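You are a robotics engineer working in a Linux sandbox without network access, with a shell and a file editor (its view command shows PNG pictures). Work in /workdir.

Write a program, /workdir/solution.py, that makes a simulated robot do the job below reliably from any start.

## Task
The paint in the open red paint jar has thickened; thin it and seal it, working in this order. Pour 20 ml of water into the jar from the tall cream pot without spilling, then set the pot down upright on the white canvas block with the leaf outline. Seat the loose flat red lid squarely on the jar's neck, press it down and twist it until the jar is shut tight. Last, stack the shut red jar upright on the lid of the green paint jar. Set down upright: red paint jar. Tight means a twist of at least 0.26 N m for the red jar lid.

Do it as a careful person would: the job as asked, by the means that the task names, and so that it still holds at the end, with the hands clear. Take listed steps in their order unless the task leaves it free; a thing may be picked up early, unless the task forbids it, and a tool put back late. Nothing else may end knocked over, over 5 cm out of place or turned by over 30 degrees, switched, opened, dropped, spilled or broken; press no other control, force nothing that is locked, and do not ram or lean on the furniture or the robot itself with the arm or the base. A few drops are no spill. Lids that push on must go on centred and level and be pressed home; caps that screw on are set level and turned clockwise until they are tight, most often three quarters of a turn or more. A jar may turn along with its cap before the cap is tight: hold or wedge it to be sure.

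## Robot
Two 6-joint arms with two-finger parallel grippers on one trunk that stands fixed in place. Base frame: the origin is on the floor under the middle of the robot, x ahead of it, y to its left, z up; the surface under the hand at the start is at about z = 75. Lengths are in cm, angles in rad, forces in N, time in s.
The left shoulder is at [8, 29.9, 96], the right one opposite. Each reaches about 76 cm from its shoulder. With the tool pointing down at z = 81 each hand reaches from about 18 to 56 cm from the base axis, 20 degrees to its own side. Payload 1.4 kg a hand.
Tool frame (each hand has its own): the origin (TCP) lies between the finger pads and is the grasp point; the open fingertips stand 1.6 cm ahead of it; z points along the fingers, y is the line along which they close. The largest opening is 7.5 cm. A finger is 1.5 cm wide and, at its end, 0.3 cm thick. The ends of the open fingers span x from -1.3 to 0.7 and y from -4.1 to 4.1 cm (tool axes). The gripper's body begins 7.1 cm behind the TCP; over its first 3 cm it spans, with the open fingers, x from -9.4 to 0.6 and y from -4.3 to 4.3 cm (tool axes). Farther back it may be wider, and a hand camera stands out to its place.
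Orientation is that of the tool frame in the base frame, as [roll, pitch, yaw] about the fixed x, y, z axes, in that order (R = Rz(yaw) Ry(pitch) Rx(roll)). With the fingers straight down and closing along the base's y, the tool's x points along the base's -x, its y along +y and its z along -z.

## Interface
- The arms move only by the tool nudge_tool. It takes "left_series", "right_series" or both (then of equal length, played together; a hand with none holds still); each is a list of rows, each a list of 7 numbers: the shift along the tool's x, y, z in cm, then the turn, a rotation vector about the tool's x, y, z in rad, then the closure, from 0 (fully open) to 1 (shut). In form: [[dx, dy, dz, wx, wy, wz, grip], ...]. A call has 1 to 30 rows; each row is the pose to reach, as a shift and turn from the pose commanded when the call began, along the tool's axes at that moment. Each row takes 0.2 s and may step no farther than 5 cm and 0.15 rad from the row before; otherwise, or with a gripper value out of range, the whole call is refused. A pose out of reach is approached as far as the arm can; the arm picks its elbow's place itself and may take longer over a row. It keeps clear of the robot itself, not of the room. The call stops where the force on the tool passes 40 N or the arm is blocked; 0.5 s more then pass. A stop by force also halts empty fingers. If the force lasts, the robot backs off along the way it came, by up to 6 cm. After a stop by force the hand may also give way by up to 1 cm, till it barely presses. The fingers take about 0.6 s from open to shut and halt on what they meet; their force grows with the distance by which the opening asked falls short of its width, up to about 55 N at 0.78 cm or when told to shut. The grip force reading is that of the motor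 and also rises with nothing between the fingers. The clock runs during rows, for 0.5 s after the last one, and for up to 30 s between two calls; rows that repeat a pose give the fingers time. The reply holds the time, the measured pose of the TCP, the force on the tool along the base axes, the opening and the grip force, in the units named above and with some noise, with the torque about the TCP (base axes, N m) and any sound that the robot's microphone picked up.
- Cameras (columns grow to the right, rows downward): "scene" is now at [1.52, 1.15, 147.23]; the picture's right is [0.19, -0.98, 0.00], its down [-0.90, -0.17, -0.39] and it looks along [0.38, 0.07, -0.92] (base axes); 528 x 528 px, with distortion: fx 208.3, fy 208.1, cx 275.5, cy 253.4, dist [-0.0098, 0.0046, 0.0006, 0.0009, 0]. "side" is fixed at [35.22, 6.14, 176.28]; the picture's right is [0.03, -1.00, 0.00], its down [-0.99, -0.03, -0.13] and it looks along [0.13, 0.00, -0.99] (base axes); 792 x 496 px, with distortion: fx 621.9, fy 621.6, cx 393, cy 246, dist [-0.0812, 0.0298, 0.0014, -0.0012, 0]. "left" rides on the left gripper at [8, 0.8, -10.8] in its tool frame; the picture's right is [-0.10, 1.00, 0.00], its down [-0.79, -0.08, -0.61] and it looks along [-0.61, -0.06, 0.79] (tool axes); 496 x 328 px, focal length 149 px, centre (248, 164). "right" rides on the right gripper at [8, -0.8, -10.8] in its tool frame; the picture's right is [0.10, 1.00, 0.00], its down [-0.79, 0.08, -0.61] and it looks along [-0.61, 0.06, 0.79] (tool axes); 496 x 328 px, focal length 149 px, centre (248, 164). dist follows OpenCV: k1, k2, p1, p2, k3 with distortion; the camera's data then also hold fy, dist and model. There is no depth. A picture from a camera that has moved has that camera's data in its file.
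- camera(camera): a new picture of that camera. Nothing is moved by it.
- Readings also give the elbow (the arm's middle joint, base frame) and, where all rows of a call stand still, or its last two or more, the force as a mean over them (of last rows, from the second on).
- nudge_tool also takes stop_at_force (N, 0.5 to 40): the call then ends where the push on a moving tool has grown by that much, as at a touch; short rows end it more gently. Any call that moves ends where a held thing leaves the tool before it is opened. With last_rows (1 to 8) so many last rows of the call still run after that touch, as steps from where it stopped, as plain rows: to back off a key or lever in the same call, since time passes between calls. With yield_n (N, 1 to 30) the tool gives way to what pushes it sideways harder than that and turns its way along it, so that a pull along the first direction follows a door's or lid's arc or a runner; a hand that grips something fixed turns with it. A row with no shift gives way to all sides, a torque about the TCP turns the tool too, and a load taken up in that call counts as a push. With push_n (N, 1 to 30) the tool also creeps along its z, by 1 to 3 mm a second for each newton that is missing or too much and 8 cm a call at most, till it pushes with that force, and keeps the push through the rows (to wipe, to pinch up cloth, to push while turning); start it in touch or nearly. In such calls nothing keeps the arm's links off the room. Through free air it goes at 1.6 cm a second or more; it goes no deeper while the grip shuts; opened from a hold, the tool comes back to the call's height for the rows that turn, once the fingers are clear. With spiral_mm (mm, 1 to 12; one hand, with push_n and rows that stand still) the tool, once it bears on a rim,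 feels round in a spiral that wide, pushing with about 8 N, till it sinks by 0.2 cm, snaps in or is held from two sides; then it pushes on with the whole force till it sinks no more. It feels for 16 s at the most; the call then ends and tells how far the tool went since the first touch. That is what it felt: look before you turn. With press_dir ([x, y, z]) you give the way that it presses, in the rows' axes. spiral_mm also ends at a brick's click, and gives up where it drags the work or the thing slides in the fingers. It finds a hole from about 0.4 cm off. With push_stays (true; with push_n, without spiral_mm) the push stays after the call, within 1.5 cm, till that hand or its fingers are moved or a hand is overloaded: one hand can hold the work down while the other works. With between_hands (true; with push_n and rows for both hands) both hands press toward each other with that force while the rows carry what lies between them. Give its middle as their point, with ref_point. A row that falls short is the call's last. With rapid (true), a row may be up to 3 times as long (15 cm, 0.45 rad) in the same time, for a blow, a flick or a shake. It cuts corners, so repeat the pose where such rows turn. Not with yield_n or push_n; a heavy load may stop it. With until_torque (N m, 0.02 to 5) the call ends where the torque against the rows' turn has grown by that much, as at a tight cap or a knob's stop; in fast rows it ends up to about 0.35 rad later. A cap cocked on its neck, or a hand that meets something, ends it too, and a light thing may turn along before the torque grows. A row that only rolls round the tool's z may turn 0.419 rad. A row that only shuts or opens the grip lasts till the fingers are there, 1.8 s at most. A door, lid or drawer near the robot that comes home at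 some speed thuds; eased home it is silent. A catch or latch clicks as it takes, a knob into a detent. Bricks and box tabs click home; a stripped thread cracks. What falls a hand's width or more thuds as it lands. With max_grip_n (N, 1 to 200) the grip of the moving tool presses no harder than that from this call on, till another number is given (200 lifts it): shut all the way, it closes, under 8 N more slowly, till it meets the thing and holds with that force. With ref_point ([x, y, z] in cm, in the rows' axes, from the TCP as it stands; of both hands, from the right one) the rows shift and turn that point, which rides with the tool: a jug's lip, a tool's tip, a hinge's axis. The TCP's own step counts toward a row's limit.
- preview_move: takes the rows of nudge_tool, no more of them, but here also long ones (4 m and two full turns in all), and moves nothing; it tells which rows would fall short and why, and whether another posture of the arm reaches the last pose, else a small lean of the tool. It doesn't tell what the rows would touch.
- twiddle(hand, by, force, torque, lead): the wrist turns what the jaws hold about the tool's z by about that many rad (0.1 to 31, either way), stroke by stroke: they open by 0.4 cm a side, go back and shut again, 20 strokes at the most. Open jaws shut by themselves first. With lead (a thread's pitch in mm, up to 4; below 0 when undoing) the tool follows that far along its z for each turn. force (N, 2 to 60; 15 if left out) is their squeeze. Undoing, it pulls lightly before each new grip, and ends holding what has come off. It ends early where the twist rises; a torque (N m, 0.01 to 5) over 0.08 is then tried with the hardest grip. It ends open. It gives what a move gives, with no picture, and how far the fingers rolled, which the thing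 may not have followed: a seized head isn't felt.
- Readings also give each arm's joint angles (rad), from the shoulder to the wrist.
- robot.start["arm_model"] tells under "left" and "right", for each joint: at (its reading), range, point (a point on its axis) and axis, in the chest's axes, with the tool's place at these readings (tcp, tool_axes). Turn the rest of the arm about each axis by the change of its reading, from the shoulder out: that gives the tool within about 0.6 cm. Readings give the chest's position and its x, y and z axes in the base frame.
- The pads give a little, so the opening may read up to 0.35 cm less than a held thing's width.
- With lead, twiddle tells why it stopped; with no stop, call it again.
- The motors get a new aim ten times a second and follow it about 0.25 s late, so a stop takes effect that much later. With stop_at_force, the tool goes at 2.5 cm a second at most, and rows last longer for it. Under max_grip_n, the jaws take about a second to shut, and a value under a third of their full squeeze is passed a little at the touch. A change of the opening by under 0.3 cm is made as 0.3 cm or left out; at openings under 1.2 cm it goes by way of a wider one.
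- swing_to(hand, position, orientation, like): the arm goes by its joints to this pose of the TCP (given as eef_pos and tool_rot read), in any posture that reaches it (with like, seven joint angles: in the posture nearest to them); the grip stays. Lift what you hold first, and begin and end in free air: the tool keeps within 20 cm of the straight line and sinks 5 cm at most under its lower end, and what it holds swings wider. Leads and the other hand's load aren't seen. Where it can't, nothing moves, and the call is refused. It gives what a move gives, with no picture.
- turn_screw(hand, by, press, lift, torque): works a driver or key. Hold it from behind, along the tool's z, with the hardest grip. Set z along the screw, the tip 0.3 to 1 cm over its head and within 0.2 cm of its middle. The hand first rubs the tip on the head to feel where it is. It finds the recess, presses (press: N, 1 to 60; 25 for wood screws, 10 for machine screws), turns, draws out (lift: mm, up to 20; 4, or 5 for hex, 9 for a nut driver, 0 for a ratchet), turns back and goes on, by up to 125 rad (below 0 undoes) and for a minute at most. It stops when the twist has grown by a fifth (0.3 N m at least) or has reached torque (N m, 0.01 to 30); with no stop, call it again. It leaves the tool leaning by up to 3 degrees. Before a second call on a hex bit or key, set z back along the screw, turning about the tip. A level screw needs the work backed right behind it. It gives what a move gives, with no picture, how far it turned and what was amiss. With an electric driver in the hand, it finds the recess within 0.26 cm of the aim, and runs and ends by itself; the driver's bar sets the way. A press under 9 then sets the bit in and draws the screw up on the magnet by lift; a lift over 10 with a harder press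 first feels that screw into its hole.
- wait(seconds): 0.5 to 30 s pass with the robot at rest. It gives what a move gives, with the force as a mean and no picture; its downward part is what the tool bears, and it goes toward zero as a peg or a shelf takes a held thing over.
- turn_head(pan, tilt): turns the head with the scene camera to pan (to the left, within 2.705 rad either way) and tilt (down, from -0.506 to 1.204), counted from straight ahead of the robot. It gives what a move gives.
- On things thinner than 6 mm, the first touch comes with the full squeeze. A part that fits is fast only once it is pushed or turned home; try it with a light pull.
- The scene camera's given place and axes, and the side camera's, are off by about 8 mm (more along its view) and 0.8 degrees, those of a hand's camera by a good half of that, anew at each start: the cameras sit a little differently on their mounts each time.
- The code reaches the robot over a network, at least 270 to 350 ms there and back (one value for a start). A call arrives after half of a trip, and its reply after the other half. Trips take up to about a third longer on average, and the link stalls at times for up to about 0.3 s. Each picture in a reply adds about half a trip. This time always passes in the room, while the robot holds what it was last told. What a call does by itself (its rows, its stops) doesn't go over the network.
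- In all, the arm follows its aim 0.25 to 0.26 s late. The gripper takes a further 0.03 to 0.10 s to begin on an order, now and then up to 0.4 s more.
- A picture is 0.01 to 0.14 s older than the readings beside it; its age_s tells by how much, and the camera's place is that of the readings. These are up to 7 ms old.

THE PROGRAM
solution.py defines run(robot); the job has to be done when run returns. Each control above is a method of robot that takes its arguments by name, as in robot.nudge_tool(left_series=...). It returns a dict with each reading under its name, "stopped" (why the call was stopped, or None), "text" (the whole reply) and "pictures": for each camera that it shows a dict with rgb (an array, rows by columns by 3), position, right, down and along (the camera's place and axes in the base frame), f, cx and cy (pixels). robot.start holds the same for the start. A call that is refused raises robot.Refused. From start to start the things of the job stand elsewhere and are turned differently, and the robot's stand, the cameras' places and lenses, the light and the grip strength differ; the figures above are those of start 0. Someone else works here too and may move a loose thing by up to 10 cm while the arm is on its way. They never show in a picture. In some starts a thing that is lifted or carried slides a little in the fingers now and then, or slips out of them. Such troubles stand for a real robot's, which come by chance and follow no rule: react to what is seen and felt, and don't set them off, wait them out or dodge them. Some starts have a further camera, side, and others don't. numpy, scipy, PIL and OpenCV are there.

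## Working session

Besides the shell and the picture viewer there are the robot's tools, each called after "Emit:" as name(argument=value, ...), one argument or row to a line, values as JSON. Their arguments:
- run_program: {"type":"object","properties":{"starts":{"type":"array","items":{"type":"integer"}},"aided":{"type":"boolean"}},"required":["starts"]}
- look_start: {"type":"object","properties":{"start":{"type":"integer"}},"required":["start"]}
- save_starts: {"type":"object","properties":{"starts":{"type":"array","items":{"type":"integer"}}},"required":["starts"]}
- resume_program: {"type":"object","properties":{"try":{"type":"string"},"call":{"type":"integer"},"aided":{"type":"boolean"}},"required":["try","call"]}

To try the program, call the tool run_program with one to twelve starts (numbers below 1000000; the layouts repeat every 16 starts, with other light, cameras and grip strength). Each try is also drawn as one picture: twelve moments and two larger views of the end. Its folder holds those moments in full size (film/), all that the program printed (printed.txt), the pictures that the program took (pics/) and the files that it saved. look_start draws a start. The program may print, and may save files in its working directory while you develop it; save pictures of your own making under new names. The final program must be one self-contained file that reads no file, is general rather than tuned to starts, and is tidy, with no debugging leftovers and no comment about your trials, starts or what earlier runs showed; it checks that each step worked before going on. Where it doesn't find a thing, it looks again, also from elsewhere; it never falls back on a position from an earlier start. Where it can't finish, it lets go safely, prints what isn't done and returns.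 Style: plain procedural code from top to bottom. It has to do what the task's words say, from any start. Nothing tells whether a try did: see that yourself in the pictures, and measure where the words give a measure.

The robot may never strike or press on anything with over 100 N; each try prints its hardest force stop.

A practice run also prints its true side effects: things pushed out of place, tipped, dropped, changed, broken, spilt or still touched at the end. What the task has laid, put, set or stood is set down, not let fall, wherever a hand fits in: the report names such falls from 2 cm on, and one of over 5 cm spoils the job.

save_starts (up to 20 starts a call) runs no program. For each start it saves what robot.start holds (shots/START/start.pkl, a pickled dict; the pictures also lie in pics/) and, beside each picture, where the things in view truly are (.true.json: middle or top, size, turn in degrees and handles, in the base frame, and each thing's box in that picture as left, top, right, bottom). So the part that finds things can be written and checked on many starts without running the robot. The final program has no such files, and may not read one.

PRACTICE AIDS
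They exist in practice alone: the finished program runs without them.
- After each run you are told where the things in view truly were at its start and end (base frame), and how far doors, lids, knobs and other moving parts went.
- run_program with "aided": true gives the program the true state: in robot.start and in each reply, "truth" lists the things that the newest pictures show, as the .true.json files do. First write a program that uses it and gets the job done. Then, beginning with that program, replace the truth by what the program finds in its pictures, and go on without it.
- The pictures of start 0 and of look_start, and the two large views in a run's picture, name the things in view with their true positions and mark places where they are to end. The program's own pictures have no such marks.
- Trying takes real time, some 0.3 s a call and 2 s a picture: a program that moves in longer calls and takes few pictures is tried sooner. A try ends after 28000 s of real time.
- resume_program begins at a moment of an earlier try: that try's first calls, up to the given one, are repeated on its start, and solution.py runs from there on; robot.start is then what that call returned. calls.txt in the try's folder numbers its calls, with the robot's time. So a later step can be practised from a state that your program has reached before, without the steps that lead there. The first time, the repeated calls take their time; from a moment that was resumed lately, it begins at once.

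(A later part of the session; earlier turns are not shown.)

```bash
cd /workdir/dev && cat p5_hand.py p6_survey.py
```

```text
# ---------------------------------------------------------------- taking things and setting them down

APPROACH, CARRYING_HEIGHT, CARRYING_SPEED = 7.5, 1.3, 7.0


def lookout(arm, thing, near):
    """A pose close to `near` from which the hand's camera looks down on a thing with nothing in between."""
    top, load, spread = thing.foot + thing.height * UP, arm.load, np.hypot(*thing.half)
    heading, back, rise, pitch = choices(np.r_[HEADINGS, near[3]], (-6, -3, 0, 4, 8), (4, 6, 8) if load else (6, 8),
                                         [load.pitch] if load else (0.8, 1.0, 1.3, np.pi / 2))
    places = top + (rise[:, None] + spread) * UP - back[:, None] * level_way(heading)
    poses, axes = placing_pose(load, places, heading) if load else poses_at(places, heading, pitch), tool_axes(heading, pitch)
    eyes = poses[:, :3] + axes @ arm.mount[0]
    flatness = np.maximum(0.8 - np.arctan2(eyes[:, 2] - top[2], length(eyes[:, :2] - top[:2])), 0)
    costs = 2 * abs(wrapped(heading - near[3])) + abs(pitch - near[4]) + 0.2 * length(eyes - top) + (3 if load else 5) * flatness
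    nearest = (thing.foot + UP if thing is JAR and not load else top) + (thing.radius + spread) * level_way(heading_of(eyes - top))
    middle, edge = [((point - eyes)[:, None] @ axes @ arm.mount[1])[:, 0] for point in (top, nearest)]
    usable = np.flatnonzero((middle[:, 1] < -(0.1 + 0.02 * spread) * middle[:, 2]) & (edge[:, 1] > -1.03 * edge[:, 2]))
    for n in usable[np.argsort(costs[usable])]:
        lines = np.linspace(top + outline(thing.radius, thing.half, thing.yaw)[0][::4], eyes[n], 20)[1:]
        screens = solids(thing) + ([solid(places[n], load.thing.height, load.thing.radius)] if load else [])
        hidden = np.min([gap_to(body, lines) for body in screens], (0, 1)) < 0.2
        if (hidden.mean() < (0.4 if thing is CANVAS else 0.1)
                and merits(arm, poses[n, None, None], solids(), arm.opening, load, mate_balls(arm))[0] > 0.8):
            return poses[n]
    raise Trouble(f"the {arm.name} hand can't get a look at the {thing.name}")


def sight(arm, thing, near=None):
    """Look closely at a thing and correct its place.  Returns the view."""
    if not mate_of(arm).load:
        park(mate_of(arm))
    near = np.r_[thing.foot, heading_of(thing.foot - arm.base), 1.0] if near is None else near
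    thing.doubts.append((thing.foot, 0.85))
    travel(arm, lookout(arm, thing, near), CARRYING_SPEED if arm.load else 14)
    pause()
    view = look(arm.name)
    yaws = thing.yaw + np.array((-0.1, -0.05, 0, 0.05, 0.1) if thing is CANVAS else (0,))
    foot, score, yaw = max([(*locate(view, thing, thing.foot, 3.2, yaw), yaw) for yaw in yaws], key=lambda fit: fit[1])
    print(f"sight {thing.name} {foot} moved {foot - thing.foot} score {score:.2f}")  #DEV
    if score < (0.2 if thing.rims is RING else 0.33):
        raise Trouble(f"the {thing.name} isn't where it was")
    thing.doubts = [(place, trust) for place, trust in thing.doubts if not trust]
    thing.foot, thing.yaw = foot, bare_side(view, foot) if thing is JAR else yaw
    return view


def check_still_there(arm, thing):
    """Make sure at the last moment that the hand's camera sees no bare wood where a thing should be."""
    view = look(arm.name)
    rim, outward = outline(thing.radius, thing.half, thing.yaw)
    places = thing.foot + min(thing.height, 1.6) * UP + np.linspace(0, rim - 1.3 * outward, 5)[1:]
    seen = colours_of(view.rgb)
    share = sample(np.float32(seen.wood & (seen.bluer < 0.09)), project(view, places)).mean()
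    print(f"wood on {thing.name} {share:.2f}")  #DEV
    if share > 0.12:
        raise Trouble(f"the {thing.name} isn't where it was")


def nearest_arms(place):
    return sorted(world.arms, key=lambda arm: length(place - arm.base))


def drawn_back(poses, share=1.0, slant=np.pi / 2):
    """Poses on the way by which the fingers come to a thing or leave it, along them but no steeper than `slant`."""
    way = tool_axes(poses[..., 3], np.minimum(poses[..., 4], slant))[..., 2]
    return poses_at(poses[..., :3] - share * APPROACH * way, poses[..., 3], poses[..., 4])


def placing_pose(load, foot, heading):
    """The pose in which a load stands upright at `foot`."""
    return poses_at(foot - tool_axes(heading, load.pitch) @ load.foot, heading, load.pitch)


def carried_foot(arm):
    position, axes = forward(arm, arm.joints)
    return position + axes @ arm.load.foot


def handholds(arm, load, feet, leaving=False):
    """Merits, by place and heading, of taking up a load that stands at one of `feet`, or of leaving it there."""
    thing, poses = load.thing, placing_pose(load, np.array(feet)[:, None], HEADINGS)
    way = [drawn_back(poses, share, np.pi / 2 if leaving else thing.slant) for share in (0, 0.5, 1)]
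    free = merits(arm, np.stack(way, 2), solids(thing), thing.opening)
    laden = merits(arm, moved(poses, up=2)[:, :, None], solids(thing), load.width, load)
    awkward = 0.1 * abs(wrapped(HEADINGS - heading_of(poses[..., :3] - arm.base)))
    return np.minimum(free, laden) + 0.2 - awkward


def pot_drop(arm):
    """How much lower than reckoned the hand's camera sees the outline of the held pot."""
    view, drops = look(arm.name), np.arange(-1.4, 3.5, 0.04)
    shape = SimpleNamespace(rims=[(POT.radius, POT.height, 0.0, 1)], half=POT.half)
    scores = rim_scores(view, slopes_of(view, POT.mix), shape, carried_foot(arm) - drops[:, None] * UP)
    print(f"pot drop {drops[scores.argmax()]:.2f} score {scores.max():.2f} other {scores[abs(drops - drops[scores.argmax()]) > 0.5].max():.2f}")  #DEV
    return drops[scores.argmax()]


def check_hold(arm):
    """Make sure that the pot sits between the fingers as it did when it was gripped."""
    slide = pot_drop(arm) - arm.load.drop
    if slide > 0.4:
        arm.load.foot = arm.load.foot - slide * UP @ forward(arm, arm.joints)[1]
        raise Trouble(f"the pot has slid by {slide:.1f} cm between the fingers")


def pick_up(arm, load, heading):
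    """Take a thing in the planned way and lift it a little."""
    thing = load.thing
    set_jaws(arm, thing.opening)
    sight(arm, thing, placing_pose(load, thing.foot, heading))
    grasp = placing_pose(load, thing.foot, heading)
    travel(arm, drawn_back(grasp, 1, thing.slant))
    if thing is not JAR:
        check_still_there(arm, thing)
    glide(arm, drawn_back(grasp, 0.6, thing.slant), speed=6)
    settle(arm, drawn_back(grasp, 0.6, thing.slant))
    glide(arm, grasp, speed=4)
    if settle(arm, grasp) > 0.8:
        raise Trouble(f"the {arm.name} hand didn't get to the {thing.name}")
    if not grip(arm, load.width):
        raise Trouble(f"the {arm.name} hand missed the {thing.name}")
    position, axes = forward(arm, arm.joints)
    load.foot, load.pitch = (thing.foot - position) @ axes * (1, 0, 1), pose_of(arm)[4]
    arm.load, arm.weight = load, thing.weight
    load.drop = pot_drop(arm) if thing is POT else 0.0
    glide(arm, moved(pose_of(arm), up=CARRYING_HEIGHT), speed=3)
    if thing is POT:
        check_hold(arm)


def set_down(arm, foot, heading):
    """Stand what the hand holds at `foot`, let go and draw back."""
    thing, pose = arm.load.thing, placing_pose(arm.load, foot, heading)
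    raised = foot[2] > TABLE + 1
    over = moved(pose, up=CARRYING_HEIGHT + 1.3 * raised)
    travel(arm, over, CARRYING_SPEED)
    settle(arm, over)
    if thing is POT and raised:
        check_still_there(arm, CANVAS)
    glide(arm, moved(pose, up=0.2), speed=2)
    settle(arm, moved(pose, up=0.2), within=0.25, tries=2)
    bear(arm, -3)
    print(f"set down {thing.name}: {pose_of(arm) - pose}")  #DEV
    if pose_of(arm)[2] < pose[2] - 0.7:
        bear(arm, thing.weight)
        glide(arm, over, speed=4)
        raise Trouble(f"nothing took the weight of the {thing.name}")
    bear(arm, 0)
    arm.load, thing.foot = None, foot
    set_jaws(arm, thing.opening)
    glide(arm, *[drawn_back(pose_of(arm), share) for share in (0.5, 1)], speed=5)


def bare_spots(thing, gap=3.0):
    """Places on the table within reach where a thing can stand with that gap all round."""
    spots = plane_grid((10, -60), (70, 60), 2, TABLE).reshape(-1, 3)
    gaps = np.min([map_value(world.bare, spots), *(gap_to(body, spots + 0.5 * UP) for body in solids(thing))], 0)
    return spots[gaps > thing.radius + gap]


def best_move(thing, start, feet, yaw=None):
    """The best way to carry a thing from `start`, or from the hand that has it, to one of `feet`, or None.

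    The first of `feet` is preferred, and with `yaw` a way that leaves the thing turned so.
    """
    holder, best = held(thing) if start is None else None, None
    for arm in [holder] if holder else world.arms:
        for load in [arm.load] if holder else [make_load(thing, pitch, thing.grip) for pitch in thing.pitches]:
            taking = np.full(len(HEADINGS), 2.0) if holder else handholds(arm, load, [start])[0]
            if taking.max() < 0:
                continue
            leaving = handholds(arm, load, feet, leaving=True) - 0.12 * length(feet - feet[0])[:, None]
            scores = taking[:, None, None] + leaving + 2
            if yaw is not None:
                scores = scores - np.maximum(abs(wrapped(thing.yaw + HEADINGS - HEADINGS[:, None] - yaw)) - 0.2, 0)[:, None]
            scores[(taking < 0)[:, None, None] | (leaving < -5)] = -9
            i, n, j = np.unravel_index(scores.argmax(), scores.shape)
            if scores.max() > (best.score if best else -9):
                best = SimpleNamespace(score=scores.max(), arm=arm, load=load, taking=HEADINGS[i], foot=feet[n], leaving=HEADINGS[j])
    return best


def take_for(thing, feet, yaw=None):
    """Get a thing into a hand that can stand it at one of `feet`, by way of a bare spot if need be.  Returns the move."""
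    start = None if held(thing) else thing.foot
    move = best_move(thing, start, np.array(feet), yaw)
    if not move:
        here, spots = pose_of(held(thing))[:3] if held(thing) else thing.foot, bare_spots(thing)
        for spot in spots[np.argsort(length(spots - at_height(here, TABLE)) + 0.5 * length(spots - feet[0]))[:120:2]]:
            if best_move(thing, start, spot[None]) and best_move(thing, spot, np.array(feet)):
                bring(thing, [spot])
                move = best_move(thing, thing.foot, np.array(feet), yaw)
                break
    if not move:
        raise Trouble(f"no hand can bring the {thing.name} to {np.round(feet[0], 1)}")
    if not held(thing):
        pick_up(move.arm, move.load, move.taking)
    return move


def bring(thing, feet, yaw=None):
    """Stand a thing at one of `feet`.  Returns the arm that did it."""
    move = take_for(thing, feet, yaw)
    set_down(move.arm, move.foot, move.leaving)
    return move.arm


# ---------------------------------------------------------------- surveying the table

def colours_of(rgb):
    """Where a picture is red, green, pale, white, wooden and plainly wooden, and how reddish, blue and light it is."""
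    red, blue = tints(cv2.GaussianBlur(rgb, (0, 0), 0.7))
    wood = wood_mask(rgb)
    light = np.log(rgb[..., 1] + 8.0)
    redder, bluer, lighter = [image - (np.median(image[wood]) if wood.any() else 0) for image in (red, blue, light)]
    pale, faded = (abs(red) < 0.22) & (blue > -0.33), np.where(rgb[..., 0] > 243, 0.5, 1.0)
    return SimpleNamespace(
        red=(red > 0.4 * faded) & (red + blue > 0.25 * faded), green=red < -0.2,
        pale=pale, white=pale & ((lighter > 0.21) | (rgb[..., 1] > 245)),
        wood=wood, plain=wood & (abs(bluer) < 0.22) & (lighter < 0.3), bluer=bluer, light=light,
        reddish=np.clip((redder + bluer - 0.1) / 0.3, 0, 1) * np.clip((red - 0.2) / 0.2, 0, 1))


def chart_points(z=TABLE):
    return plane_grid(CHART_CORNER, CHART_END, CELL, z)


def charted(view, image, height=0.0):
    """A picture drawn onto the level plane at that height over the table."""
    return sample(image.astype(np.float32), project(view, chart_points(TABLE + height)))


def mean_between(chart, inner, outer, half=(0.0, 0.0), yaw=0.0):
    """A chart's mean at these distances round each cell, or round a rectangle centred there."""
    size = CELL * np.ceil((outer + np.hypot(*half)) / CELL)
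    local = plane_grid((-size, -size), (size + CELL / 2, size + CELL / 2), CELL, 0) @ about(2, yaw)
    distance = length(np.maximum(abs(local[..., :2]) - half, 0))
    kernel = (distance >= inner) & (distance <= outer)
    return cv2.filter2D(chart, -1, kernel / kernel.sum())


def hull_of(pixels, shape):
    hull = cv2.convexHull(np.round(pixels).astype(np.int32))
    return cv2.fillConvexPoly(np.zeros(shape[:2], np.uint8), hull, 1) > 0


def covered_by(view, bodies, margin):
    """The pixels that solids cover in a picture."""
    mask = np.zeros(view.rgb.shape[:2], bool)
    for body in bodies:
        rim = outline(0 if any(body.half) else 1, np.add(body.half, body.radius), body.yaw)
        rim = body.foot + rim[0] * (1 if any(body.half) else body.radius) + margin * rim[1]
        pixels = project(view, np.r_[rim, rim + body.height * UP])
        if pixels.min() > -1e4:
            mask |= hull_of(pixels, mask.shape)
    return mask


def robot_solids():
    """The trunk and the arms."""
    bodies = trunk()
    for arm in world.arms:
        upper = np.c_[np.linspace(arm.base, skeleton(arm, arm.joints)[0], 6), np.full(6, 6.0)]
        bodies += [solid(ball[:3] - ball[3] * UP, 2 * ball[3], ball[3])
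                   for ball in np.r_[upper, arm_balls(arm, arm.joints, arm.opening, arm.load)]]
    return bodies


def place_scores(view, seen, thing):
    """How much (up to about 1) the colours round each cell fit a thing standing there, and the turn that fits best."""
    if thing is CANVAS:
        known = charted(view, ~covered_by(view, robot_solids(), 0.0), thing.height)
        white = known * charted(view, seen.white * 1.0 - seen.wood, thing.height)
        scores = np.array([sum(sign * mean_between(white, *band, thing.half, yaw) / (mean_between(known, *band, thing.half, yaw) + 0.15)
                               for sign, band in ((0.7, (0, 0)), (-0.5, (0.5, 2)))) for yaw in HEADINGS[:18]])
        return scores.max(0), HEADINGS[scores.argmax(0)]
    if thing is POT:
        scores = mean_between(charted(view, seen.pale, thing.height), 0, 3.4) - mean_between(charted(view, seen.white, thing.height), 0, 2.7)
    elif thing is JAR and not world.capped:
        red = charted(view, seen.reddish * ~covered_by(view, [body for body in solids() if body is LID], 1.0), 3.9)
        scores = 1.3 * mean_between(red, 0, 2.7) - 4 * mean_between(red, 4.8, 6)
    else:
        colour = charted(view, seen.green if thing is GREEN else seen.red, thing.height)
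        light = charted(view, seen.light, thing.height)
        uneven = np.sqrt(abs(mean_between(light ** 2, 0, 1.6) - mean_between(light, 0, 1.6) ** 2))
        scores = mean_between(colour, 0, 2.1) - mean_between(colour, 3.3, 4.3) - 2 * uneven
    return scores, np.full(scores.shape, thing.yaw)


def search(view, thing):
    """Look for a thing all over the table within the hands' reach.  Returns whether it was found."""
    points, found = chart_points(), []
    reach = np.min([length(points[..., :2] - arm.base[:2]) for arm in world.arms], 0)
    scores, yaws = place_scores(view, colours_of(view.rgb), thing)
    scores = scores * (world.table > 0) * (reach < 72)
    for place, trust in thing.doubts:
        scores[length(points - place) < (8 if thing is CANVAS else 3)] *= trust
    while scores.max() > 0.52 and len(found) < 12:
        n = np.unravel_index(scores.argmax(), scores.shape)
        foot, rim = locate(view, thing, points[n], 1.5, yaws[n])
        if thing is CANVAS:
            found.append((scores[n] - reach[n] / 100, points[n], yaws[n]))
        elif thing is JAR and not world.capped:
            found.append((scores[n], points[n], yaws[n]))
        elif rim > 0.3:
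            found.append((scores[n] + rim, foot, yaws[n]))
        scores[length(points - points[n]) < (12 if thing is CANVAS else 2)] = 0
    if found:
        _, thing.foot, thing.yaw = max(found, key=lambda entry: entry[0])
    return bool(found)


def chart_table(view):
    """Chart how far each cell lies within the table's top, which is the hull of the wood in a picture."""
    wood = ndimage.binary_opening(charted(view, wood_mask(view.rgb)) > 0.5, iterations=3)
    world.table = CELL * ndimage.distance_transform_edt(hull_of(np.argwhere(wood)[:, ::-1], wood.shape))


def chart_clutter(view):
    """Chart how far each cell is from other things on the table, and from anything but bare table in plain view."""
    robot, things = covered_by(view, robot_solids(), 2.0), covered_by(view, solids()[len(trunk()):], 2.0)
    table = hull_of(project(view, chart_points()[world.table > 0]), robot.shape)
    strange = table & ~colours_of(view.rgb).plain & ~robot & ~things
    clutter = np.any([ndimage.binary_opening(charted(view, strange, z) > 0.5, iterations=4) for z in (0, 3, 6)], 0)
    world.clutter = CELL * ndimage.distance_transform_edt(~clutter) if clutter.any() else np.full(clutter.shape, 99.0)
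    world.bare = CELL * ndimage.distance_transform_edt((world.table > 0) & ~clutter & (charted(view, ~robot) > 0.99))


def align_head(view, close_views):
    """Correct the head camera's pose so that it shows the round things where the hands' cameras saw them."""
    tops, pixels = [], []
    chart_table(view)
    for thing in (LID, POT, GREEN):
        if search(view, thing):
            nearest = sorted(close_views, key=lambda close: length(project(close, thing.foot) - close.middle * (1, 0.6)))[:5]
            foot, score = max([locate(close, thing, thing.foot, reach=4.0) for close in nearest], key=lambda fit: fit[1])
            if score > 0.5:
                tops.append(foot + thing.height * UP)
                pixels.append(project(view, thing.foot + thing.height * UP))
    world.head_error = least_squares(head_misses, np.zeros(6), loss="soft_l1", args=(view, tops, pixels)).x


def head_misses(error, view, points, pixels):
    """How far, each against its usual size, the points miss their pixels and the head camera is off its given pose."""
    world.head_error = error
    place_view(view)
    misses = [project(view, point) - pixel for point, pixel in zip(points, pixels)]
    return np.r_[np.ravel(misses) / 0.7, error / (0.6, 0.6, 1.0, 0.012, 0.012, 0.012)]


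def viewpoints(arm):
    """Poses from which a hand's camera sees the table from many sides."""
    reach, bearing, heading, pitch, z = np.array([
        (34, 0.35, 0.0, 1.45, 93), (40, 0.6, 0.95, 1.3, 91), (38, 0.75, -0.95, 1.4, 92), (53, 0.7, 0.0, 0.95, 91),
        (41, 0.6, -0.8, 0.9, 91), (42, 0.5, 0.7, 0.9, 91), (42, 0.85, 0.0, 1.5, 90)]).T
    places = at_height(arm.base, 0) + reach[:, None] * level_way(arm.sign * bearing) + z[:, None] * UP
    return poses_at(places, arm.sign * (bearing + heading), pitch)


def sweep_to(arm, pose):
    """Go to a pose by the joints' shortest way, high over the table."""
    follow(arm, aims_for(arm, timed(arm, np.linspace(arm.joints, joints_for(arm, pose)[0], 12), 16)))


def overview(pan=0.0):
    note(world.robot.turn_head(pan=pan, tilt=1.0))
    return look("scene")


def hand_views():
    """Pictures of the table from each hand's viewpoints in turn."""
    for arm in world.arms:
        for pose in viewpoints(arm):
            sweep_to(arm, pose)
            pause()
            yield look(arm.name)
        sweep_to(arm, parking_pose(arm))


def survey(things):
    """Find things on the table, from elsewhere if need be, and chart the rest."""
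    for arm in world.arms:
        park(arm)
    first = overview()
    chart_table(first)
    for thing in things:
        thing.foot = None
    for view in chain([first], map(overview, (-0.5, 0.5)), hand_views()):
        missing = [thing.name for thing in things if thing.foot is None and not search(view, thing)]
        if not missing:
            break
    for arm in world.arms:
        park(arm)
    chart_clutter(first)
    if missing:
        raise Trouble("not found: " + ", ".join(missing))
```

```bash
cd /workdir/dev && cat p7_pour.py p8_gauge.py p8_seal.py p9_run.py
```

```text
# ---------------------------------------------------------------- pouring

TILTS = np.array([0.0, 0.3, 0.6, 0.9, 1.1, 1.3, 1.47])
MOUTH = 2.1                                 # the outer radius of the jar's rim


def pouring_poses(load, foot, heading, swing, tilt, gap=0.0):
    """Poses that tip the held pot over the jar at `foot`, till its wall is `gap` off the near rim and its lip mid-mouth."""
    tilt = np.asarray(tilt, float)
    heading = heading - swing * np.interp(tilt, (0, 0.9), (1, 0))
    gap, overhang = gap + np.interp(tilt, (0, 1.1), (1.4, 0)), np.interp(tilt, (0, 1.1), (5.7, 2.15))
    ahead = overhang * np.sin(tilt) - gap * np.cos(tilt) - MOUTH
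    up = overhang * np.cos(tilt) + gap * np.sin(tilt) + JAR.height
    lip = foot + ahead[..., None] * level_way(heading) + up[..., None] * UP
    in_hand = load.foot + np.array([POT.radius, 0, POT.height]) @ tool_axes(0, load.pitch)
    return poses_at(lip - tool_axes(heading, load.pitch + tilt) @ in_hand, heading, load.pitch + tilt)


def watching_pose(arm, foot, side, others):
    """A pose from which the camera looks level at the jar from that side, clear of the other arm's balls, or None."""
    distance, height, askew, pitch = choices((15, 18, 21, 24), (4.0, 5.5), (-0.75, -0.55, 0.55, 0.75), (0.5, 0.65, 0.8))
    eyes = foot + distance[:, None] * level_way(side) + height[:, None] * UP
    poses = poses_at(eyes - tool_axes(side + np.pi + askew, pitch) @ arm.mount[0], side + np.pi + askew, pitch)
    bodies = solids(JAR, POT)
    scores = merits(arm, poses[:, None], solids(JAR) + [solid(foot, JAR.height, JAR.radius + 1)], 0.0, others=others)
    lines = np.linspace(foot + 2 * UP + 2.5 * AROUND[::12, None], eyes, 12).transpose(2, 0, 1, 3).reshape(len(eyes), -1, 3)
    clear = np.min([gap_to(body, lines).min(1) for body in bodies], 0) > 0.3
    scores = np.where(clear & (scores > 1.2) & (poses[:, 2] > TABLE + 3.3), scores + 4 - distance * np.cos(askew) / 6 - height / 10, 0)
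    return poses[scores.argmax()] if scores.max() > 0 else None


def pouring_plan(pourer, load, foot, bare):
    """How to pour into the jar at `foot` while the other hand watches it, from near the heading `bare` if given; or None."""
    headings, swings = choices(HEADINGS, (-0.8, -0.4, 0.0, 0.4, 0.8))
    poses = pouring_poses(load, foot, headings[:, None], swings[:, None], TILTS)
    scores = merits(pourer, poses, solids(JAR, POT), load.width, load) - 0.1 * abs(swings)
    for n in np.argsort(-scores)[:min(4, (scores > 1.0).sum())]:
        others = arm_balls(pourer, joints_for(pourer, poses[n])[0], load.width, load) + (0, 0, 0, ARM_MARGIN)
        sides = headings[n] + np.array([0.7, -0.7, 0.95, -0.95, 0.5, -0.5])
        if bare is not None:
            sides = [side for side in sorted(sides, key=lambda side: abs(wrapped(side - bare))) if abs(wrapped(side - bare)) < 0.6]
        for side in sides:
            watching = watching_pose(mate_of(pourer), foot, side, others)
            if watching is not None:
                return SimpleNamespace(pourer=pourer, load=load, foot=foot, heading=headings[n], swing=swings[n], side=side, watching=watching)
    return None


def work_spots(capper):
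    """Bare spots for the jar, those first that suit both the hand that will cap it and the other one."""
    spots = bare_spots(JAR)
    misfit = abs(length(spots[:, :2] - capper.base[:2]) - 41) + abs(length(spots[:, :2] - mate_of(capper).base[:2]) - 47)
    return spots[np.argsort(misfit)[:80]]


def canvas_places():
    """Places on the canvas for the pot, the middle first."""
    along, across = choices((0, -1.5, 1.5, -3, 3), (0, -1.3, 1.3))
    return CANVAS.foot + np.c_[along, across, np.full(len(along), CANVAS.height)] @ about(2, CANVAS.yaw).T


def plan_pouring():
    """Choose the hand and grip for the pot and the place and turn for the jar, as it stands if that will do."""
    options, spots = [], work_spots(nearest_arms(LID.foot)[0])
    for arm in world.arms:
        for pitch in POT.pitches[:3]:
            load = make_load(POT, pitch, POT.grip)
            taking, leaving = handholds(arm, load, [POT.foot])[0], handholds(arm, load, canvas_places(), leaving=True)
            score = taking.max() + max(leaving.max(), 0) - pitch - length(CANVAS.foot - arm.base) / 100
            if taking.max() > 0.8:
                options += [(score + bonus, arm, load, HEADINGS[taking.argmax()], feet, bare)
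                            for bonus, feet, bare in ((1.0, [JAR.foot], JAR.yaw), (0.0, spots, None))]
    for _, arm, load, taking, feet, bare in sorted(options, key=lambda option: -option[0]):
        for foot in feet:
            plan = pouring_plan(arm, load, foot, bare)
            if plan:
                plan.taking, plan.ready = taking, bare is not None
                return plan
    raise Trouble("no way to pour from the pot into the jar")


# ---------------------------------------------------------------- watching the jar fill

HEIGHTS = np.arange(0.8, 3.4, 0.02)
WANTED = 20.0
FLOW = 500.0                                # the most that leaves the pot for each rad of further tilt
BORE = 24.0                                 # the jar's inner cross-section, in square cm


def jar_shift(view):
    """How far, across the view and up, a level picture shows the jar's red ring and paint from where they should be."""
    across = level_way(heading_of(view.position - JAR.foot) + np.pi / 2)
    aside, up = choices(np.arange(-4, 4, 0.06), np.arange(-0.7, 0.7, 0.02))
    feet = JAR.foot + aside[:, None] * across + up[:, None] * UP
    ends = np.array([-2.85, 2.85, -2.25, 2.25])[:, None] * across
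    points = np.r_[ends * 1.08 + 1.2 * UP, np.r_[ends, 2.45 * AROUND[::2]] + 4.7 * UP]
    over, red, under = [sample(tints(view.rgb)[0], project(view, feet[:, None] + points + rise * UP)) for rise in (0.45, 0, -0.45)]
    ridges = red - np.maximum(over, under)
    scores = ridges[:, 8:].mean(1) + np.c_[red[:, :4], np.maximum(ridges[:, 4:8], 0)] @ np.tile((-0.2, -0.2, 0.2, 0.2), 2)
    n = scores.argmax()
    print(f"ring {aside[n]:.2f} {up[n]:.2f} {ridges[n, 8:].mean():.2f} {scores[n]:.2f}")  #DEV
    if abs(aside[n]) > 1.1 or ridges[n, 8:].mean() < 0.08:
        raise Trouble("the red jar isn't where it was")
    return feet[n] - JAR.foot


def watch(arm, shift):
    """A picture by the watching hand, placed so that it shows the jar where the pouring hand found it."""
    view = look(arm.name)
    view.position = view.position - shift
    return view


def liquid_level(view):
    """The height at which the liquid meets the dark back of the label, seen through the jar's bare side."""
    ways = level_way(heading_of(JAR.foot - view.position) + np.linspace(-0.75, 0.75, 25))
    wall = JAR.foot + 2.7 * ways + HEIGHTS[:, None, None] * UP
    glow = sample_finely(view.rgb.astype(np.float32), project(view, wall)) @ (2, -1, 0)
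    steps = -ndimage.gaussian_filter1d(np.median(glow, 1), 3, axis=0, order=1)
    near = steps * (abs(HEIGHTS - HEIGHTS[steps.argmax()]) < 0.2)
    print(f"({steps.max():.1f}/{(steps - near).max():.1f})", end=" ")  #DEV
    return np.average(HEIGHTS, weights=np.maximum(near - 0.4 * near.max(), 0))


def gauge(view):
    """Reckon what has been poured from how far the level has risen."""
    level = liquid_level(view)
    if not world.levels or level < np.mean(world.levels) + 0.05:
        world.levels.append(level)
    world.poured = BORE * (level - np.mean(world.levels))
    print(f"level {level:.2f} poured {world.poured:.1f}")  #DEV


def rest_on_rim(arm, plan):
    """Lower the tilted pot till its wall lies lightly on the jar's rim.  Returns the gap that is then reckoned.

    Weak flow runs back along the pot's wall; the rim leads it into the jar.
    """
    path, gap = (JAR.foot, plan.heading, plan.swing), 0.6
    glide(arm, pouring_poses(arm.load, *path, 1.1, gap), speed=4)
    settle(arm, pouring_poses(arm.load, *path, 1.1, gap), tries=2)
    for tilt in np.linspace(1.11, 1.17, 6):
        glide(arm, pouring_poses(arm.load, *path, tilt, gap - 0.35), speed=6, slack=True)
        tilt = pose_of(arm)[4] - arm.load.pitch
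        off = pose_of(arm) - pouring_poses(arm.load, *path, tilt)
        gap = off[:3] @ (np.sin(tilt) * UP - np.cos(tilt) * level_way(plan.heading))
        print(f"gap {gap:.2f}", end=" ")  #DEV
    return gap


def pour(plan):
    """Tip the held pot step by step till the level in the jar has risen by 20 ml."""
    arm, watcher = plan.pourer, mate_of(plan.pourer)
    path = (JAR.foot, plan.heading, plan.swing)
    travel(arm, pouring_poses(arm.load, *path, 0, gap=1.2), CARRYING_SPEED)
    set_jaws(watcher, 0)
    travel(watcher, plan.watching)
    pause(1.0)
    shift = jar_shift(look(watcher.name))
    check_hold(arm)
    try:
        glide(arm, *pouring_poses(arm.load, *path, TILTS[1:5], gap=1.2), speed=10)
        pause()
        gauge(watch(watcher, shift))
        poses = pouring_poses(arm.load, *path, np.arange(1.18, 1.65, 0.005), rest_on_rim(arm, plan) - 0.05)
        joints, room = joints_for(arm, poses)
        aims, n = aims_for(arm, joints[room > 0], slack=True), 0
        while world.poured < WANTED - 1.2:
            n += int(np.clip((WANTED - world.poured) / (0.005 * FLOW), 1, 4))
            if n >= len(aims):
                raise Trouble("no more water comes from the pot")
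            follow(arm, aims[n:n + 1])
            pause(2.5)
            print(f"tilt {1.18 + 0.005 * n:.3f} is {pose_of(arm)[4] - arm.load.pitch:.3f}", end=" ")  #DEV
            gauge(watch(watcher, shift))
    finally:
        if arm.load:
            tilts = TILTS[TILTS < pose_of(arm)[4] - arm.load.pitch - 0.05][::-1]
            glide(arm, *pouring_poses(arm.load, *path, np.r_[tilts, 0], gap=1.2), speed=12)
    gauge(watch(watcher, shift))
    print(f"poured {world.poured:.0f} ml")
    park(watcher)


# ---------------------------------------------------------------- shutting the jar

SEAT = 4.9                                  # the height of the shut lid's lower edge over the jar's foot
STROKE = np.linspace(1.7, -1.7, 7)          # the hand's headings in a clockwise stroke, from the arm's bearing
TIGHT = 0.6                                 # the twist to be read, in N m: what is asked for, the wrists' friction and a reserve


def twist_merits(arm, feet):
    """Merits of making a whole stroke on the lid of the jar at each of `feet`."""
    headings = heading_of(feet - arm.base)[:, None] + STROKE
    return merits(arm, poses_at(feet[:, None] + 8 * UP, headings, np.pi / 2), solids(JAR, LID), LID.opening)


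def take_lid():
    """Take the lid from above, with a hand that can twist it on.  Lid and jar are moved first where that needs it."""
    load = lid_hold() if world.capped else make_load(LID, np.pi / 2, LID.grip)
    for _ in range(3):
        holds = {arm.name: handholds(arm, load, [load.thing.foot])[0] for arm in world.arms}
        arms = [arm for arm in nearest_arms(JAR.foot) if holds[arm.name].max() > 0]
        for arm in arms:
            if twist_merits(arm, JAR.foot[None])[0] > 1.1 and meeting(arm):
                pick_up(arm, load, HEADINGS[holds[arm.name].argmax()])
                return arm
        spots = [spot for arm in arms or nearest_arms(JAR.foot) for spot in work_spots(arm) if twist_merits(arm, spot[None])[0] > 1.5]
        if spots:
            bring(JAR if arms else load.thing, spots[:20])
    raise Trouble("no hand reaches both the lid and the jar from above")


def touch_down(arm, pose):
    """Lower the held lid from just over a pose till it bears lightly.  Returns where its foot then is."""
    bear(arm, LID.weight)
    glide(arm, np.r_[pose_of(arm)[:2], pose[2] + 0.5, pose[3:]], moved(pose, up=0.5), speed=3)
    settle(arm, moved(pose, up=0.5), within=0.1, tries=2)
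    glide(arm, moved(pose, up=-0.1), speed=1.5)
    bear(arm, -4)
    print(f"touch {pose_of(arm)[:3] - pose[:3]}")  #DEV
    return carried_foot(arm)


def find_mouth(arm):
    """Where the jar's mouth is, from the red ring that shows beside the lid while that rests on the rim."""
    lid = solid(carried_foot(arm), LID.height, LID.radius)
    guess = at_height(JAR.foot, lid.foot[2] - JAR.height)
    foot, score = locate(look(arm.name), JAR, guess, reach=0.4, screens=[lid])
    print(f"mouth {foot - guess} off {lid.foot - foot} {score:.2f}")  #DEV
    return (foot if score > 0.1 else guess) + JAR.height * UP


def seat_lid(arm):
    """Rest the held lid beside the middle of the jar's rim, then set it down round the middle till it sinks over the neck."""
    heading = heading_of(JAR.foot - arm.base) + STROKE[0]
    for _ in range(5):
        view = sight(arm, JAR, poses_at(JAR.foot, heading, np.pi / 2))
        position, axes = forward(arm, view.joints)
        foot, score = locate(view, LID, position + axes @ arm.load.foot, reach=1.0)
        print(f"lid in hand {arm.load.foot} {(foot - position) @ axes} {score:.2f}")  #DEV
        if score > 0.2:
            arm.load.foot = (foot - position) @ axes
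        beside = placing_pose(arm.load, JAR.foot + JAR.height * UP + 1.1 * level_way(heading), heading)
        travel(arm, moved(beside, up=2), CARRYING_SPEED)
        if abs(touch_down(arm, beside)[2] - JAR.foot[2] - JAR.height) < 0.9:
            mouth, drift = find_mouth(arm), np.zeros(3)
            for n in range(8):
                wanted = mouth + 0.07 * np.sqrt(n) * level_way(2.4 * n)
                miss = touch_down(arm, placing_pose(arm.load, wanted - drift, heading)) - wanted
                if miss[2] < -0.4:
                    return
                drift += 0.4 * at_height(miss, 0)
        bear(arm, LID.weight)
        glide(arm, moved(pose_of(arm), up=2), speed=3)
    raise Trouble("the lid doesn't go down over the neck")


def screw_on(arm):
    """Press the seated lid and turn it most of the way down its thread; the hand then has the jar by its lid."""
    bear(arm, -8)
    JAR.foot = at_height(carried_foot(arm), TABLE)
    poses = placing_pose(arm.load, carried_foot(arm), heading_of(JAR.foot - arm.base) + STROKE)
    arm.load.foot = arm.load.foot + (0, 0, carried_foot(arm)[2] - TABLE - 0.3)
    arm.load.thing = JAR
    set_capped(True)
    glide(arm, *poses[1:], speed=15, slack=True)
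    print(f"twisted: {pose_of(arm) - poses[-1]} T {arm.torque} F {arm.force}")  #DEV
    bear(arm, 0)


def lid_hold():
    """The jar, held from above by its lid."""
    load = make_load(JAR, np.pi / 2, SEAT + LID.grip)
    load.width = 2 * LID.radius
    return load


def set_capped(capped):
    """With its lid on, the jar is one thing with it."""
    world.capped, LID.foot = capped, None
    JAR.height, JAR.rims = (SEAT + LID.height, [(LID.radius, SEAT + LID.height, SEAT, 1)]) if capped else (6.0, RING)


def meeting(capper):
    """Where to lift the jar by its lid, and the pose in which the other hand, level, can then take its body; or None."""
    holder, bodies = mate_of(capper), solids(JAR)
    shifts = np.stack(choices(np.arange(-18, 19, 3), np.arange(-18, 19, 3), (9.0, 10.5, 12.0)), 1)
    for foot in JAR.foot + shifts[np.argsort(length(shifts[:, :2]) + 4 * shifts[:, 2])]:
        holds = poses_at(foot + 1.7 * UP, HEADINGS, 0.1)
        twists = placing_pose(lid_hold(), foot, HEADINGS[:, None] + (0.8, 0.35, -0.1, -0.6))
        coming = np.stack([moved(holds, back=share * APPROACH) for share in (0, 0.5, 1)], 1)
        scores = np.minimum(merits(holder, coming, bodies, FULL_OPENING) + 0.3, merits(capper, twists, bodies, LID.opening))
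        for n in np.argsort(-scores)[:(scores > 1.3).sum() * (map_value(world.table, foot[None])[0] > 6)]:
            others = arm_balls(capper, joints_for(capper, twists[n])[0], LID.opening).reshape(-1, 4)
            balls = arm_balls(holder, joints_for(holder, holds[n])[0], FULL_OPENING)
            gaps = cdist(balls[:, :3], others[:, :3]) - balls[:, 3:] - others[:, 3]
            if gaps[(balls[:, 3:] > 1.5) | (others[:, 3] > 1.5)].min() > 2:
                waiting = arm_balls(capper, joints_for(capper, twists[n, 0])[0], LID.opening, lid_hold())
                if find_way(holder, coming[n, -1], waiting + (0, 0, 0, ARM_MARGIN + 0.5)):
                    return foot, holds[n]
    return None


def twist(capper, foot, heading):
    """Turn the lid by one stroke while the other hand holds the jar.  Returns the twist that is read at its end."""
    holder, turned, torque = mate_of(capper), 0.0, 0.0
    while turned < 1.4 and torque < TIGHT:
        turned += 0.06 if torque > 0.25 else 0.14
        glide(capper, placing_pose(capper.load, foot, heading - turned), speed=4, slack=True)
        pause()
        torque = (capper.torque[2] - holder.torque[2]) / 2
        print(f"turned {turned:.2f} twist {torque:.2f}") if torque > 0.2 or turned > 1.39 else 0  #DEV
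    bear(capper, JAR.weight)
    return torque


def tighten(capper):
    """Lift the jar by its lid, hold its body with the other hand and twist till the lid is tight."""
    holder, place = mate_of(capper), meeting(capper)
    if not place:
        raise Trouble("the hands can't meet at the jar")
    foot, hold = place
    print(f"meeting {foot} {hold}")  #DEV
    first = placing_pose(capper.load, foot, hold[3] + 0.8)
    set_jaws(holder, FULL_OPENING)
    capper.weight = JAR.weight
    glide(capper, moved(pose_of(capper), up=CARRYING_HEIGHT), speed=3)
    travel(capper, first, CARRYING_SPEED)
    settle(capper, first)
    travel(holder, moved(hold, back=APPROACH))
    glide(holder, moved(hold, back=4.5), speed=5)
    settle(holder, moved(hold, back=4.5))
    glide(holder, hold, speed=4)
    for _ in range(6):
        settle(holder, hold, within=0.25)
        if not grip(holder, 2 * JAR.radius):
            if holder.opening < 2 * JAR.radius:
                set_capped(False)
                capper.load, capper.weight = make_load(LID, np.pi / 2, LID.grip), LID.weight
            raise Trouble(f"the {holder.name} hand missed the jar")
        torque = twist(capper, foot, first[3])
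        set_jaws(holder, FULL_OPENING)
        if torque >= TIGHT:
            print(f"the lid is tight: {torque:.2f} N m read")
            glide(holder, moved(pose_of(holder), back=APPROACH), speed=5)
            return park(holder)
        glide(capper, first, speed=12, slack=True)
        settle(capper, first)
    raise Trouble("the lid doesn't get tight")


# ---------------------------------------------------------------- the job

def wake_up():
    """Clear the view, then find out from pictures of the table where the hands and cameras truly are."""
    for arm in world.arms:
        if pose_of(arm)[2] < 95:
            sweep_to(arm, pose_of(arm) + (-3, 0, 7, 0, 0))
        sweep_to(arm, parking_pose(arm))
    views = []
    for _ in range(2):
        views += hand_views()
        if calibrate(views):
            return align_head(overview(), views)
    raise Trouble("the pictures of the table don't agree")


def check_canvas():
    """Make sure from close by that the canvas found is the one with the leaf."""
    if not may_show_leaf(sight(nearest_arms(CANVAS.foot)[0], CANVAS), CANVAS):
        CANVAS.doubts.append((CANVAS.foot, 0.0))
        raise Trouble("that canvas shows no leaf")


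def ready_jar():
    """Stand the jar where it can be filled, its bare side towards the watching hand.  Returns the plan for pouring."""
    arm = nearest_arms(JAR.foot)[0]
    for _ in range(4):
        sight(arm, JAR)
        plan = plan_pouring()
        print(f"plan {plan.pourer.name} p{plan.load.pitch} {plan.foot} {plan.ready} h {plan.heading:.2f} sw {plan.swing} side {plan.side:.2f} bare {JAR.yaw:.2f}")  #DEV
        if plan.ready:
            return plan
        arm = bring(JAR, [plan.foot], plan.side)
    raise Trouble("the jar can't be stood ready for pouring")


def thin_paint():
    if world.poured < WANTED - 2.5:
        check_canvas()
        plan = ready_jar()
        sight(plan.pourer, JAR)
        pick_up(plan.pourer, plan.load, plan.taking)
        pour(plan)
    if abs(world.poured - WANTED) > 2.5:
        print(f"the level shows {world.poured:.0f} ml instead of {WANTED:.0f} ml")


def put_pot_away():
    arm = bring(POT, canvas_places())
    sight(arm, POT)
    print(f"pot on canvas at {(POT.foot - CANVAS.foot) @ about(2, CANVAS.yaw)}")  #DEV
    if (abs((POT.foot - CANVAS.foot) @ about(2, CANVAS.yaw))[:2] > np.subtract(CANVAS.half, POT.radius - 0.5)).any():
        raise Trouble("the pot doesn't stand wholly on the canvas")


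def shut_jar():
    arm = take_lid()
    if not world.capped:
        seat_lid(arm)
        screw_on(arm)
    tighten(arm)


def stack_jar():
    move = take_for(JAR, [GREEN.foot + GREEN.height * UP])
    sight(move.arm, GREEN, placing_pose(move.arm.load, move.foot, move.leaving))
    set_down(move.arm, GREEN.foot + GREEN.height * UP, move.leaving)
    sight(move.arm, JAR)
    print(f"stacked off by {JAR.foot - GREEN.foot}")  #DEV
    if length(JAR.foot[:2] - GREEN.foot[:2]) > 1.5:
        raise Trouble("the red jar doesn't stand in the middle of the green lid")


def back_off(arm):
    """Take an empty hand away from whatever it is at."""
    arm.weight = 0.0
    if arm.closure > 0 and arm.opening > 1:
        bear(arm, 0)
        set_jaws(arm, FULL_OPENING)
    if pose_of(arm)[2] < 92:
        for back, up in ((8, 0), (5, 0), (2, 4), (0, 6)):
            if joints_for(arm, moved(pose_of(arm), up, back))[1] > 0:
                return glide(arm, moved(pose_of(arm), up, back), speed=5, slack=True)


def put_back(arm):
    """Stand what a hand holds where it came from, or else on the nearest bare spot."""
    thing = arm.load.thing
    spots = bare_spots(thing, gap=2.0)
    bring(thing, [thing.foot, *spots[np.argsort(length(spots - thing.foot))[:15]]])


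def make_safe():
    """Put down what is held and clear both hands, the empty ones first."""
    for arm in sorted(world.arms, key=lambda arm: arm.load is not None):
        for action in (put_back, put_back) * bool(arm.load) + (back_off, park):
            try:
                if bool(arm.load) == (action is put_back):
                    action(arm)
            except (Trouble, world.robot.Refused) as trouble:
                print(trouble)


def run(robot):
    steps = [(thin_paint, "pouring 20 ml of water into the red jar", THINGS),
             (put_pot_away, "standing the pot on the leaf canvas", THINGS),
             (shut_jar, "shutting the red jar tight", [LID, JAR, GREEN]),
             (stack_jar, "stacking the red jar on the green jar", [JAR, GREEN])]
    troubles, calibrated, surveyed = 0, False, False
    world.robot = robot
    world.left, world.right = world.arms = [make_arm(name, robot.start) for name in ("left", "right")]
    while steps and troubles < 8:
        step, _, things = steps[0]
        try:
            if not calibrated:
                wake_up()
                calibrated = True
            if not surveyed:
                survey([thing for thing in things if not (thing is LID and world.capped) and not held(thing)])
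                surveyed = True
            step()
            steps.pop(0)
        except (Trouble, robot.Refused) as trouble:
            print(trouble)
            troubles, surveyed = troubles + 1, False
            make_safe()
    make_safe()
    print("not done: " + "; ".join(text for _, text, _ in steps) if steps else "done")
```

```bash
cd /workdir/dev && cat x0.py off.py t69.py t70.py tail.sh build.sh; ls; ls ../runs | tail -30
```

```text
for _t,_n in zip(THINGS,('red jar lid','red paint jar','brush pot','green paint jar','leaf canvas block')): _t.tname=_n
def foot(n):
    o=world.robot.truth[n]; return at_height(o['centre'],o['foot_top_z'][0])
def tr(*things):
    T=world.robot.truth
    if T: print('   ',*[f"{t.name} {T[t.tname]['centre']} y{T[t.tname]['yaw']:.0f} t{T[t.tname]['tilt']} "+str({k:v for k,v in T[t.tname].items() if k not in('size','box','name','centre','yaw','tilt','foot_top_z')} or '') for t in things if t.tname in T])
def st(a,tag=''):
    p,R=forward(a,a.joints); print(tag,a.name[0],pose_of(a),'roll %.3f'%R[2,1],'F',a.force,'T',a.torque,'w',a.opening)
def dump(plan):
    """practice only: empty the pot onto the table, so that the spill report tells what was left"""
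    R=plan.pourer; park(mate_of(R))
    for f in sorted(bare_spots(JAR,2),key=lambda f:length(f-at_height(pose_of(R),75))):
        if length(f-JAR.foot)<9: continue
        H,S=choices(HEADINGS,(-.8,0,.8)); T=np.r_[TILTS,1.7]
        m=merits(R,pouring_poses(R.load,f,H[:,None],S[:,None],T),solids(POT),7,R.load)
        if m.max()>0:
            P=pouring_poses(R.load,f,H[m.argmax()],S[m.argmax()],T); travel(R,P[0]); glide(R,*P[1:],speed=14); pause(4); return
# offline helpers
import core,pickle,os,numpy as np,cv2
from core import *
from common import crop
np.set_printoptions(precision=2,suppress=True,linewidth=200)
def setup(run,ncal=15,cache=True):
    D=pickle.load(open(f'/workdir/runs/{run}/log.pkl','rb'))
    world.head_error=np.zeros(6); world.left,world.right=world.arms=[make_arm(n,D['start']) for n in('left','right')]
    V=[]; T={o['name']:o for o in D['start'].get('truth',[])}
    for k,e in enumerate(D['log']):
        if e['name']=='camera':
            v=make_view(e['kw']['camera'],e['reply']['pictures'][e['kw']['camera']]); v.call=k+1
            T=dict(T); T.update({o['name']:o for o in e['reply'].get('truth',[])}); v.truth=T; V.append(v)
    f=f'/workdir/dev/cache/{run}.pkl'; os.makedirs('/workdir/dev/cache',exist_ok=True)
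    if cache and os.path.exists(f): e=pickle.load(open(f,'rb')); apply_errors(e[:26],[]); world.head_error=e[26:32]
    else:
        H=[v for v in V if v.arm][:14]; calibrate(H); align_head([v for v in V if not v.arm and v.call>H[-1].call][0],H)
        pickle.dump(np.r_[np.concatenate([np.r_[a.offsets,a.sag,a.mount[0]-a.read_mount[0],turn_vector(a.mount[1]@a.read_mount[1].T)] for a in world.arms]),world.head_error],open(f,'wb'))
    for v in V: place_view(v)
    return D,V,T
def save(rows,name='m.png'):
    rows=[np.hstack(r) for r in rows]; w=max(r.shape[1] for r in rows)
    cv2.imwrite('/workdir/dev/'+name,np.vstack([cv2.copyMakeBorder(r,0,0,0,w-r.shape[1],0) for r in rows])[:,:,::-1])
def zoom(v,P,r,size,pts=(),im=None):
    c=project(v,np.asarray(P,float)) if len(P)==3 else np.array(P); out=crop(v.rgb if im is None else im,c,r,size)
    for Q,col in pts:
        for u in project(v,np.asarray(Q,float)).reshape(-1,2): cv2.circle(out,tuple(np.round((u-c+r)*size/(2*r)).astype(int).tolist()),1,col,-1)
    return out
def circ(c,r,z,n=40): return at_height(c,z)+r*level_way(np.arange(n)*2*np.pi/n)
# pour summary: true gap, doses
from off import *
import sys,re,glob
for f in sorted(sum([glob.glob(f'../runs/{a}*/debug.txt') for a in sys.argv[1:]],[])):
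    run=f.split('/')[2]; D,V,T=setup(run); txt=open(f).read()
    T={o['name']:o for o in D['start'].get('truth',[])}; Ts=[]
    for e in D['log']:
        if not isinstance(e['reply'],tuple): T=dict(T); T.update({o['name']:o for o in e['reply'].get('truth',[])})
        Ts.append(T)
    o=[];G=[];J=[]
    for m in re.finditer(r'#(\d+) tilt (\S+) is (\S+).*poured (\S+)',txt):
        k=int(m[1]); T=Ts[k]; r=D['log'][k-1]['reply']
        for a in world.arms: read_arm(a,r)
        if float(m[4])>1: o.append(f'{m[2][2:]}/{float(m[3])-float(m[2]):+.3f}:{m[4]}'.replace('0.0','',1))
        if not T: continue
        a=max(world.arms,key=lambda a:a.opening); h=pose_of(a)[3]
        P=T['brush pot']; t=np.radians(P['tilt']); w=level_way(h); n=level_way(h+np.pi/2)
        lip=np.array(P['centre'])+5*(np.cos(t)*UP+np.sin(t)*w)+3.55*(np.cos(t)*w-np.sin(t)*UP)-at_height(T['red paint jar']['centre'],81)
        G.append((lip@w,lip@n,lip[2]-(lip@w+2.1)/np.tan(t),t-float(m[3]))); J.append(T['red paint jar']['centre'])
    print(run[9:],' '.join(re.findall(r'gap (\S+)',txt)),'| true ahead,aside,gap,pivot',np.mean(G[-5:],0) if G else '','jar %.1f'%length(np.subtract(J[0],J[-1])) if J else '')
    print('    ',*o,'end',re.findall(r'level \S+ poured (\S+)',txt)[-1:])
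# close-ups of the level in the last n pictures
from off import *
import sys,re
rows=[]
for run in sys.argv[2:]:
    D,V,T=setup(run)
    txt=open(f'/workdir/runs/{run}/debug.txt').read()
    ks={int(k):p for k,p in re.findall(r'#(\d+) level \S+ poured (\S+)',txt)}
    vs=[v for v in V if v.call in ks]; vs=vs[:1]+vs[-int(sys.argv[1]):]
    ims=[zoom(v,at_height(v.truth['red paint jar']['centre'],77.5),36,260)[::-1,::-1][50:220].copy() for v in vs]
    for im,v in zip(ims,vs): cv2.putText(im,f'{run[9:]} {ks[v.call]}',(2,165),0,.6,(0,0,255),2)
    rows.append(ims)
save(rows)
#!/bin/bash
# tail.sh run [pattern to drop]
grep -v -E "^#[0-9]+ (ring|step|wood on|${2:-zzz})" /workdir/runs/$1*/debug.txt | cut -c1-150
#!/bin/bash
# build.sh [experiment.py]  -> dev build ; build.sh final -> clean build ; build.sh core -> only core.py
cd /workdir/dev; cat p[0-9]_*.py > core.py
if [ "$1" = core ]; then exit; fi
if [ "$1" = final ]; then grep -v '#DEV' core.py > ../solution.py; else cat core.py $1 devwrap.py > ../solution.py; fi
python3 -m py_compile ../solution.py; rm -rf ../__pycache__
M_005_start0.pkl
M_005_start5.pkl
M_005_start6.pkl
P_005_start0.pkl
P_005_start5.pkl
P_005_start6.pkl
a1.py
ba.py
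ba2.py
ba3.py
build.sh
cache
common.py
core.py
devwrap.py
ds.py
e.py
e1.py
e10.py
e11.py
e12.py
e13.py
e14.py
e15.py
e16.py
e17.py
e18.py
e19.py
e2.py
e20.py
e3.py
e4.py
e5.py
e6.py
e7.py
e7a.py
e8.py
e9.py
ed.py
fake.py
g_005_start0.png
g_005_start5.png
g_005_start6.png
kin.py
lg.py
lib0.py
m.png
m2.png
m3.png
m_side.png
mk20.sh
mkreal.py
mkset.py
mont.py
o1.py
o2.py
o_005_start0.txt
o_005_start5.txt
o_005_start6.txt
off.py
old_p3.txt
old_p4.txt
old_p5.txt
p1_arm.py
p2_cam.py
p3_find.py
p4_plan.py
p5_hand.py
p6_survey.py
p7_pour.py
p8_gauge.py
p8_seal.py
p9_run.py
s1.txt
s2.txt
sim.py
t1.py
t10.py
t11.py
t12.py
t13.py
t14.py
t15.py
t16.py
t17.py
t18.py
t19.py
t2.py
t20.py
t21.py
t22.py
t23.py
t24.py
t25.py
t26.py
t27.py
t28.py
t29.py
t3.py
t30.py
t31.py
t32.py
t33.py
t34.py
t35.py
t36.py
t37.py
t38.py
t39.py
t4.py
t40.py
t41.py
t42.py
t43.py
t44.py
t45.py
t46.py
t47.py
t48.py
t49.py
t5.py
t50.py
t51.py
t52.py
t53.py
t54.py
t55.py
t56.py
t57.py
t58.py
t59.py
t6.py
t60.py
t61.py
t62.py
t63.py
t64.py
t65.py
t66.py
t67.py
t68.py
t69.py
t7.py
t70.py
t8.py
t9.py
tail.sh
x0.py
047_start207
047_start208
047_start209
047_start210
047_start211
047_start212
047_start213
047_start214
047_start215
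048_start211
049_start203
050_start214
051_start214
052_start203
053_start203
054_start211
055_start203
056_start211
057_start300
057_start301
057_start302
057_start303
057_start304
057_start305
057_start306
057_start307
057_start308
057_start309
057_start310
057_start312
```

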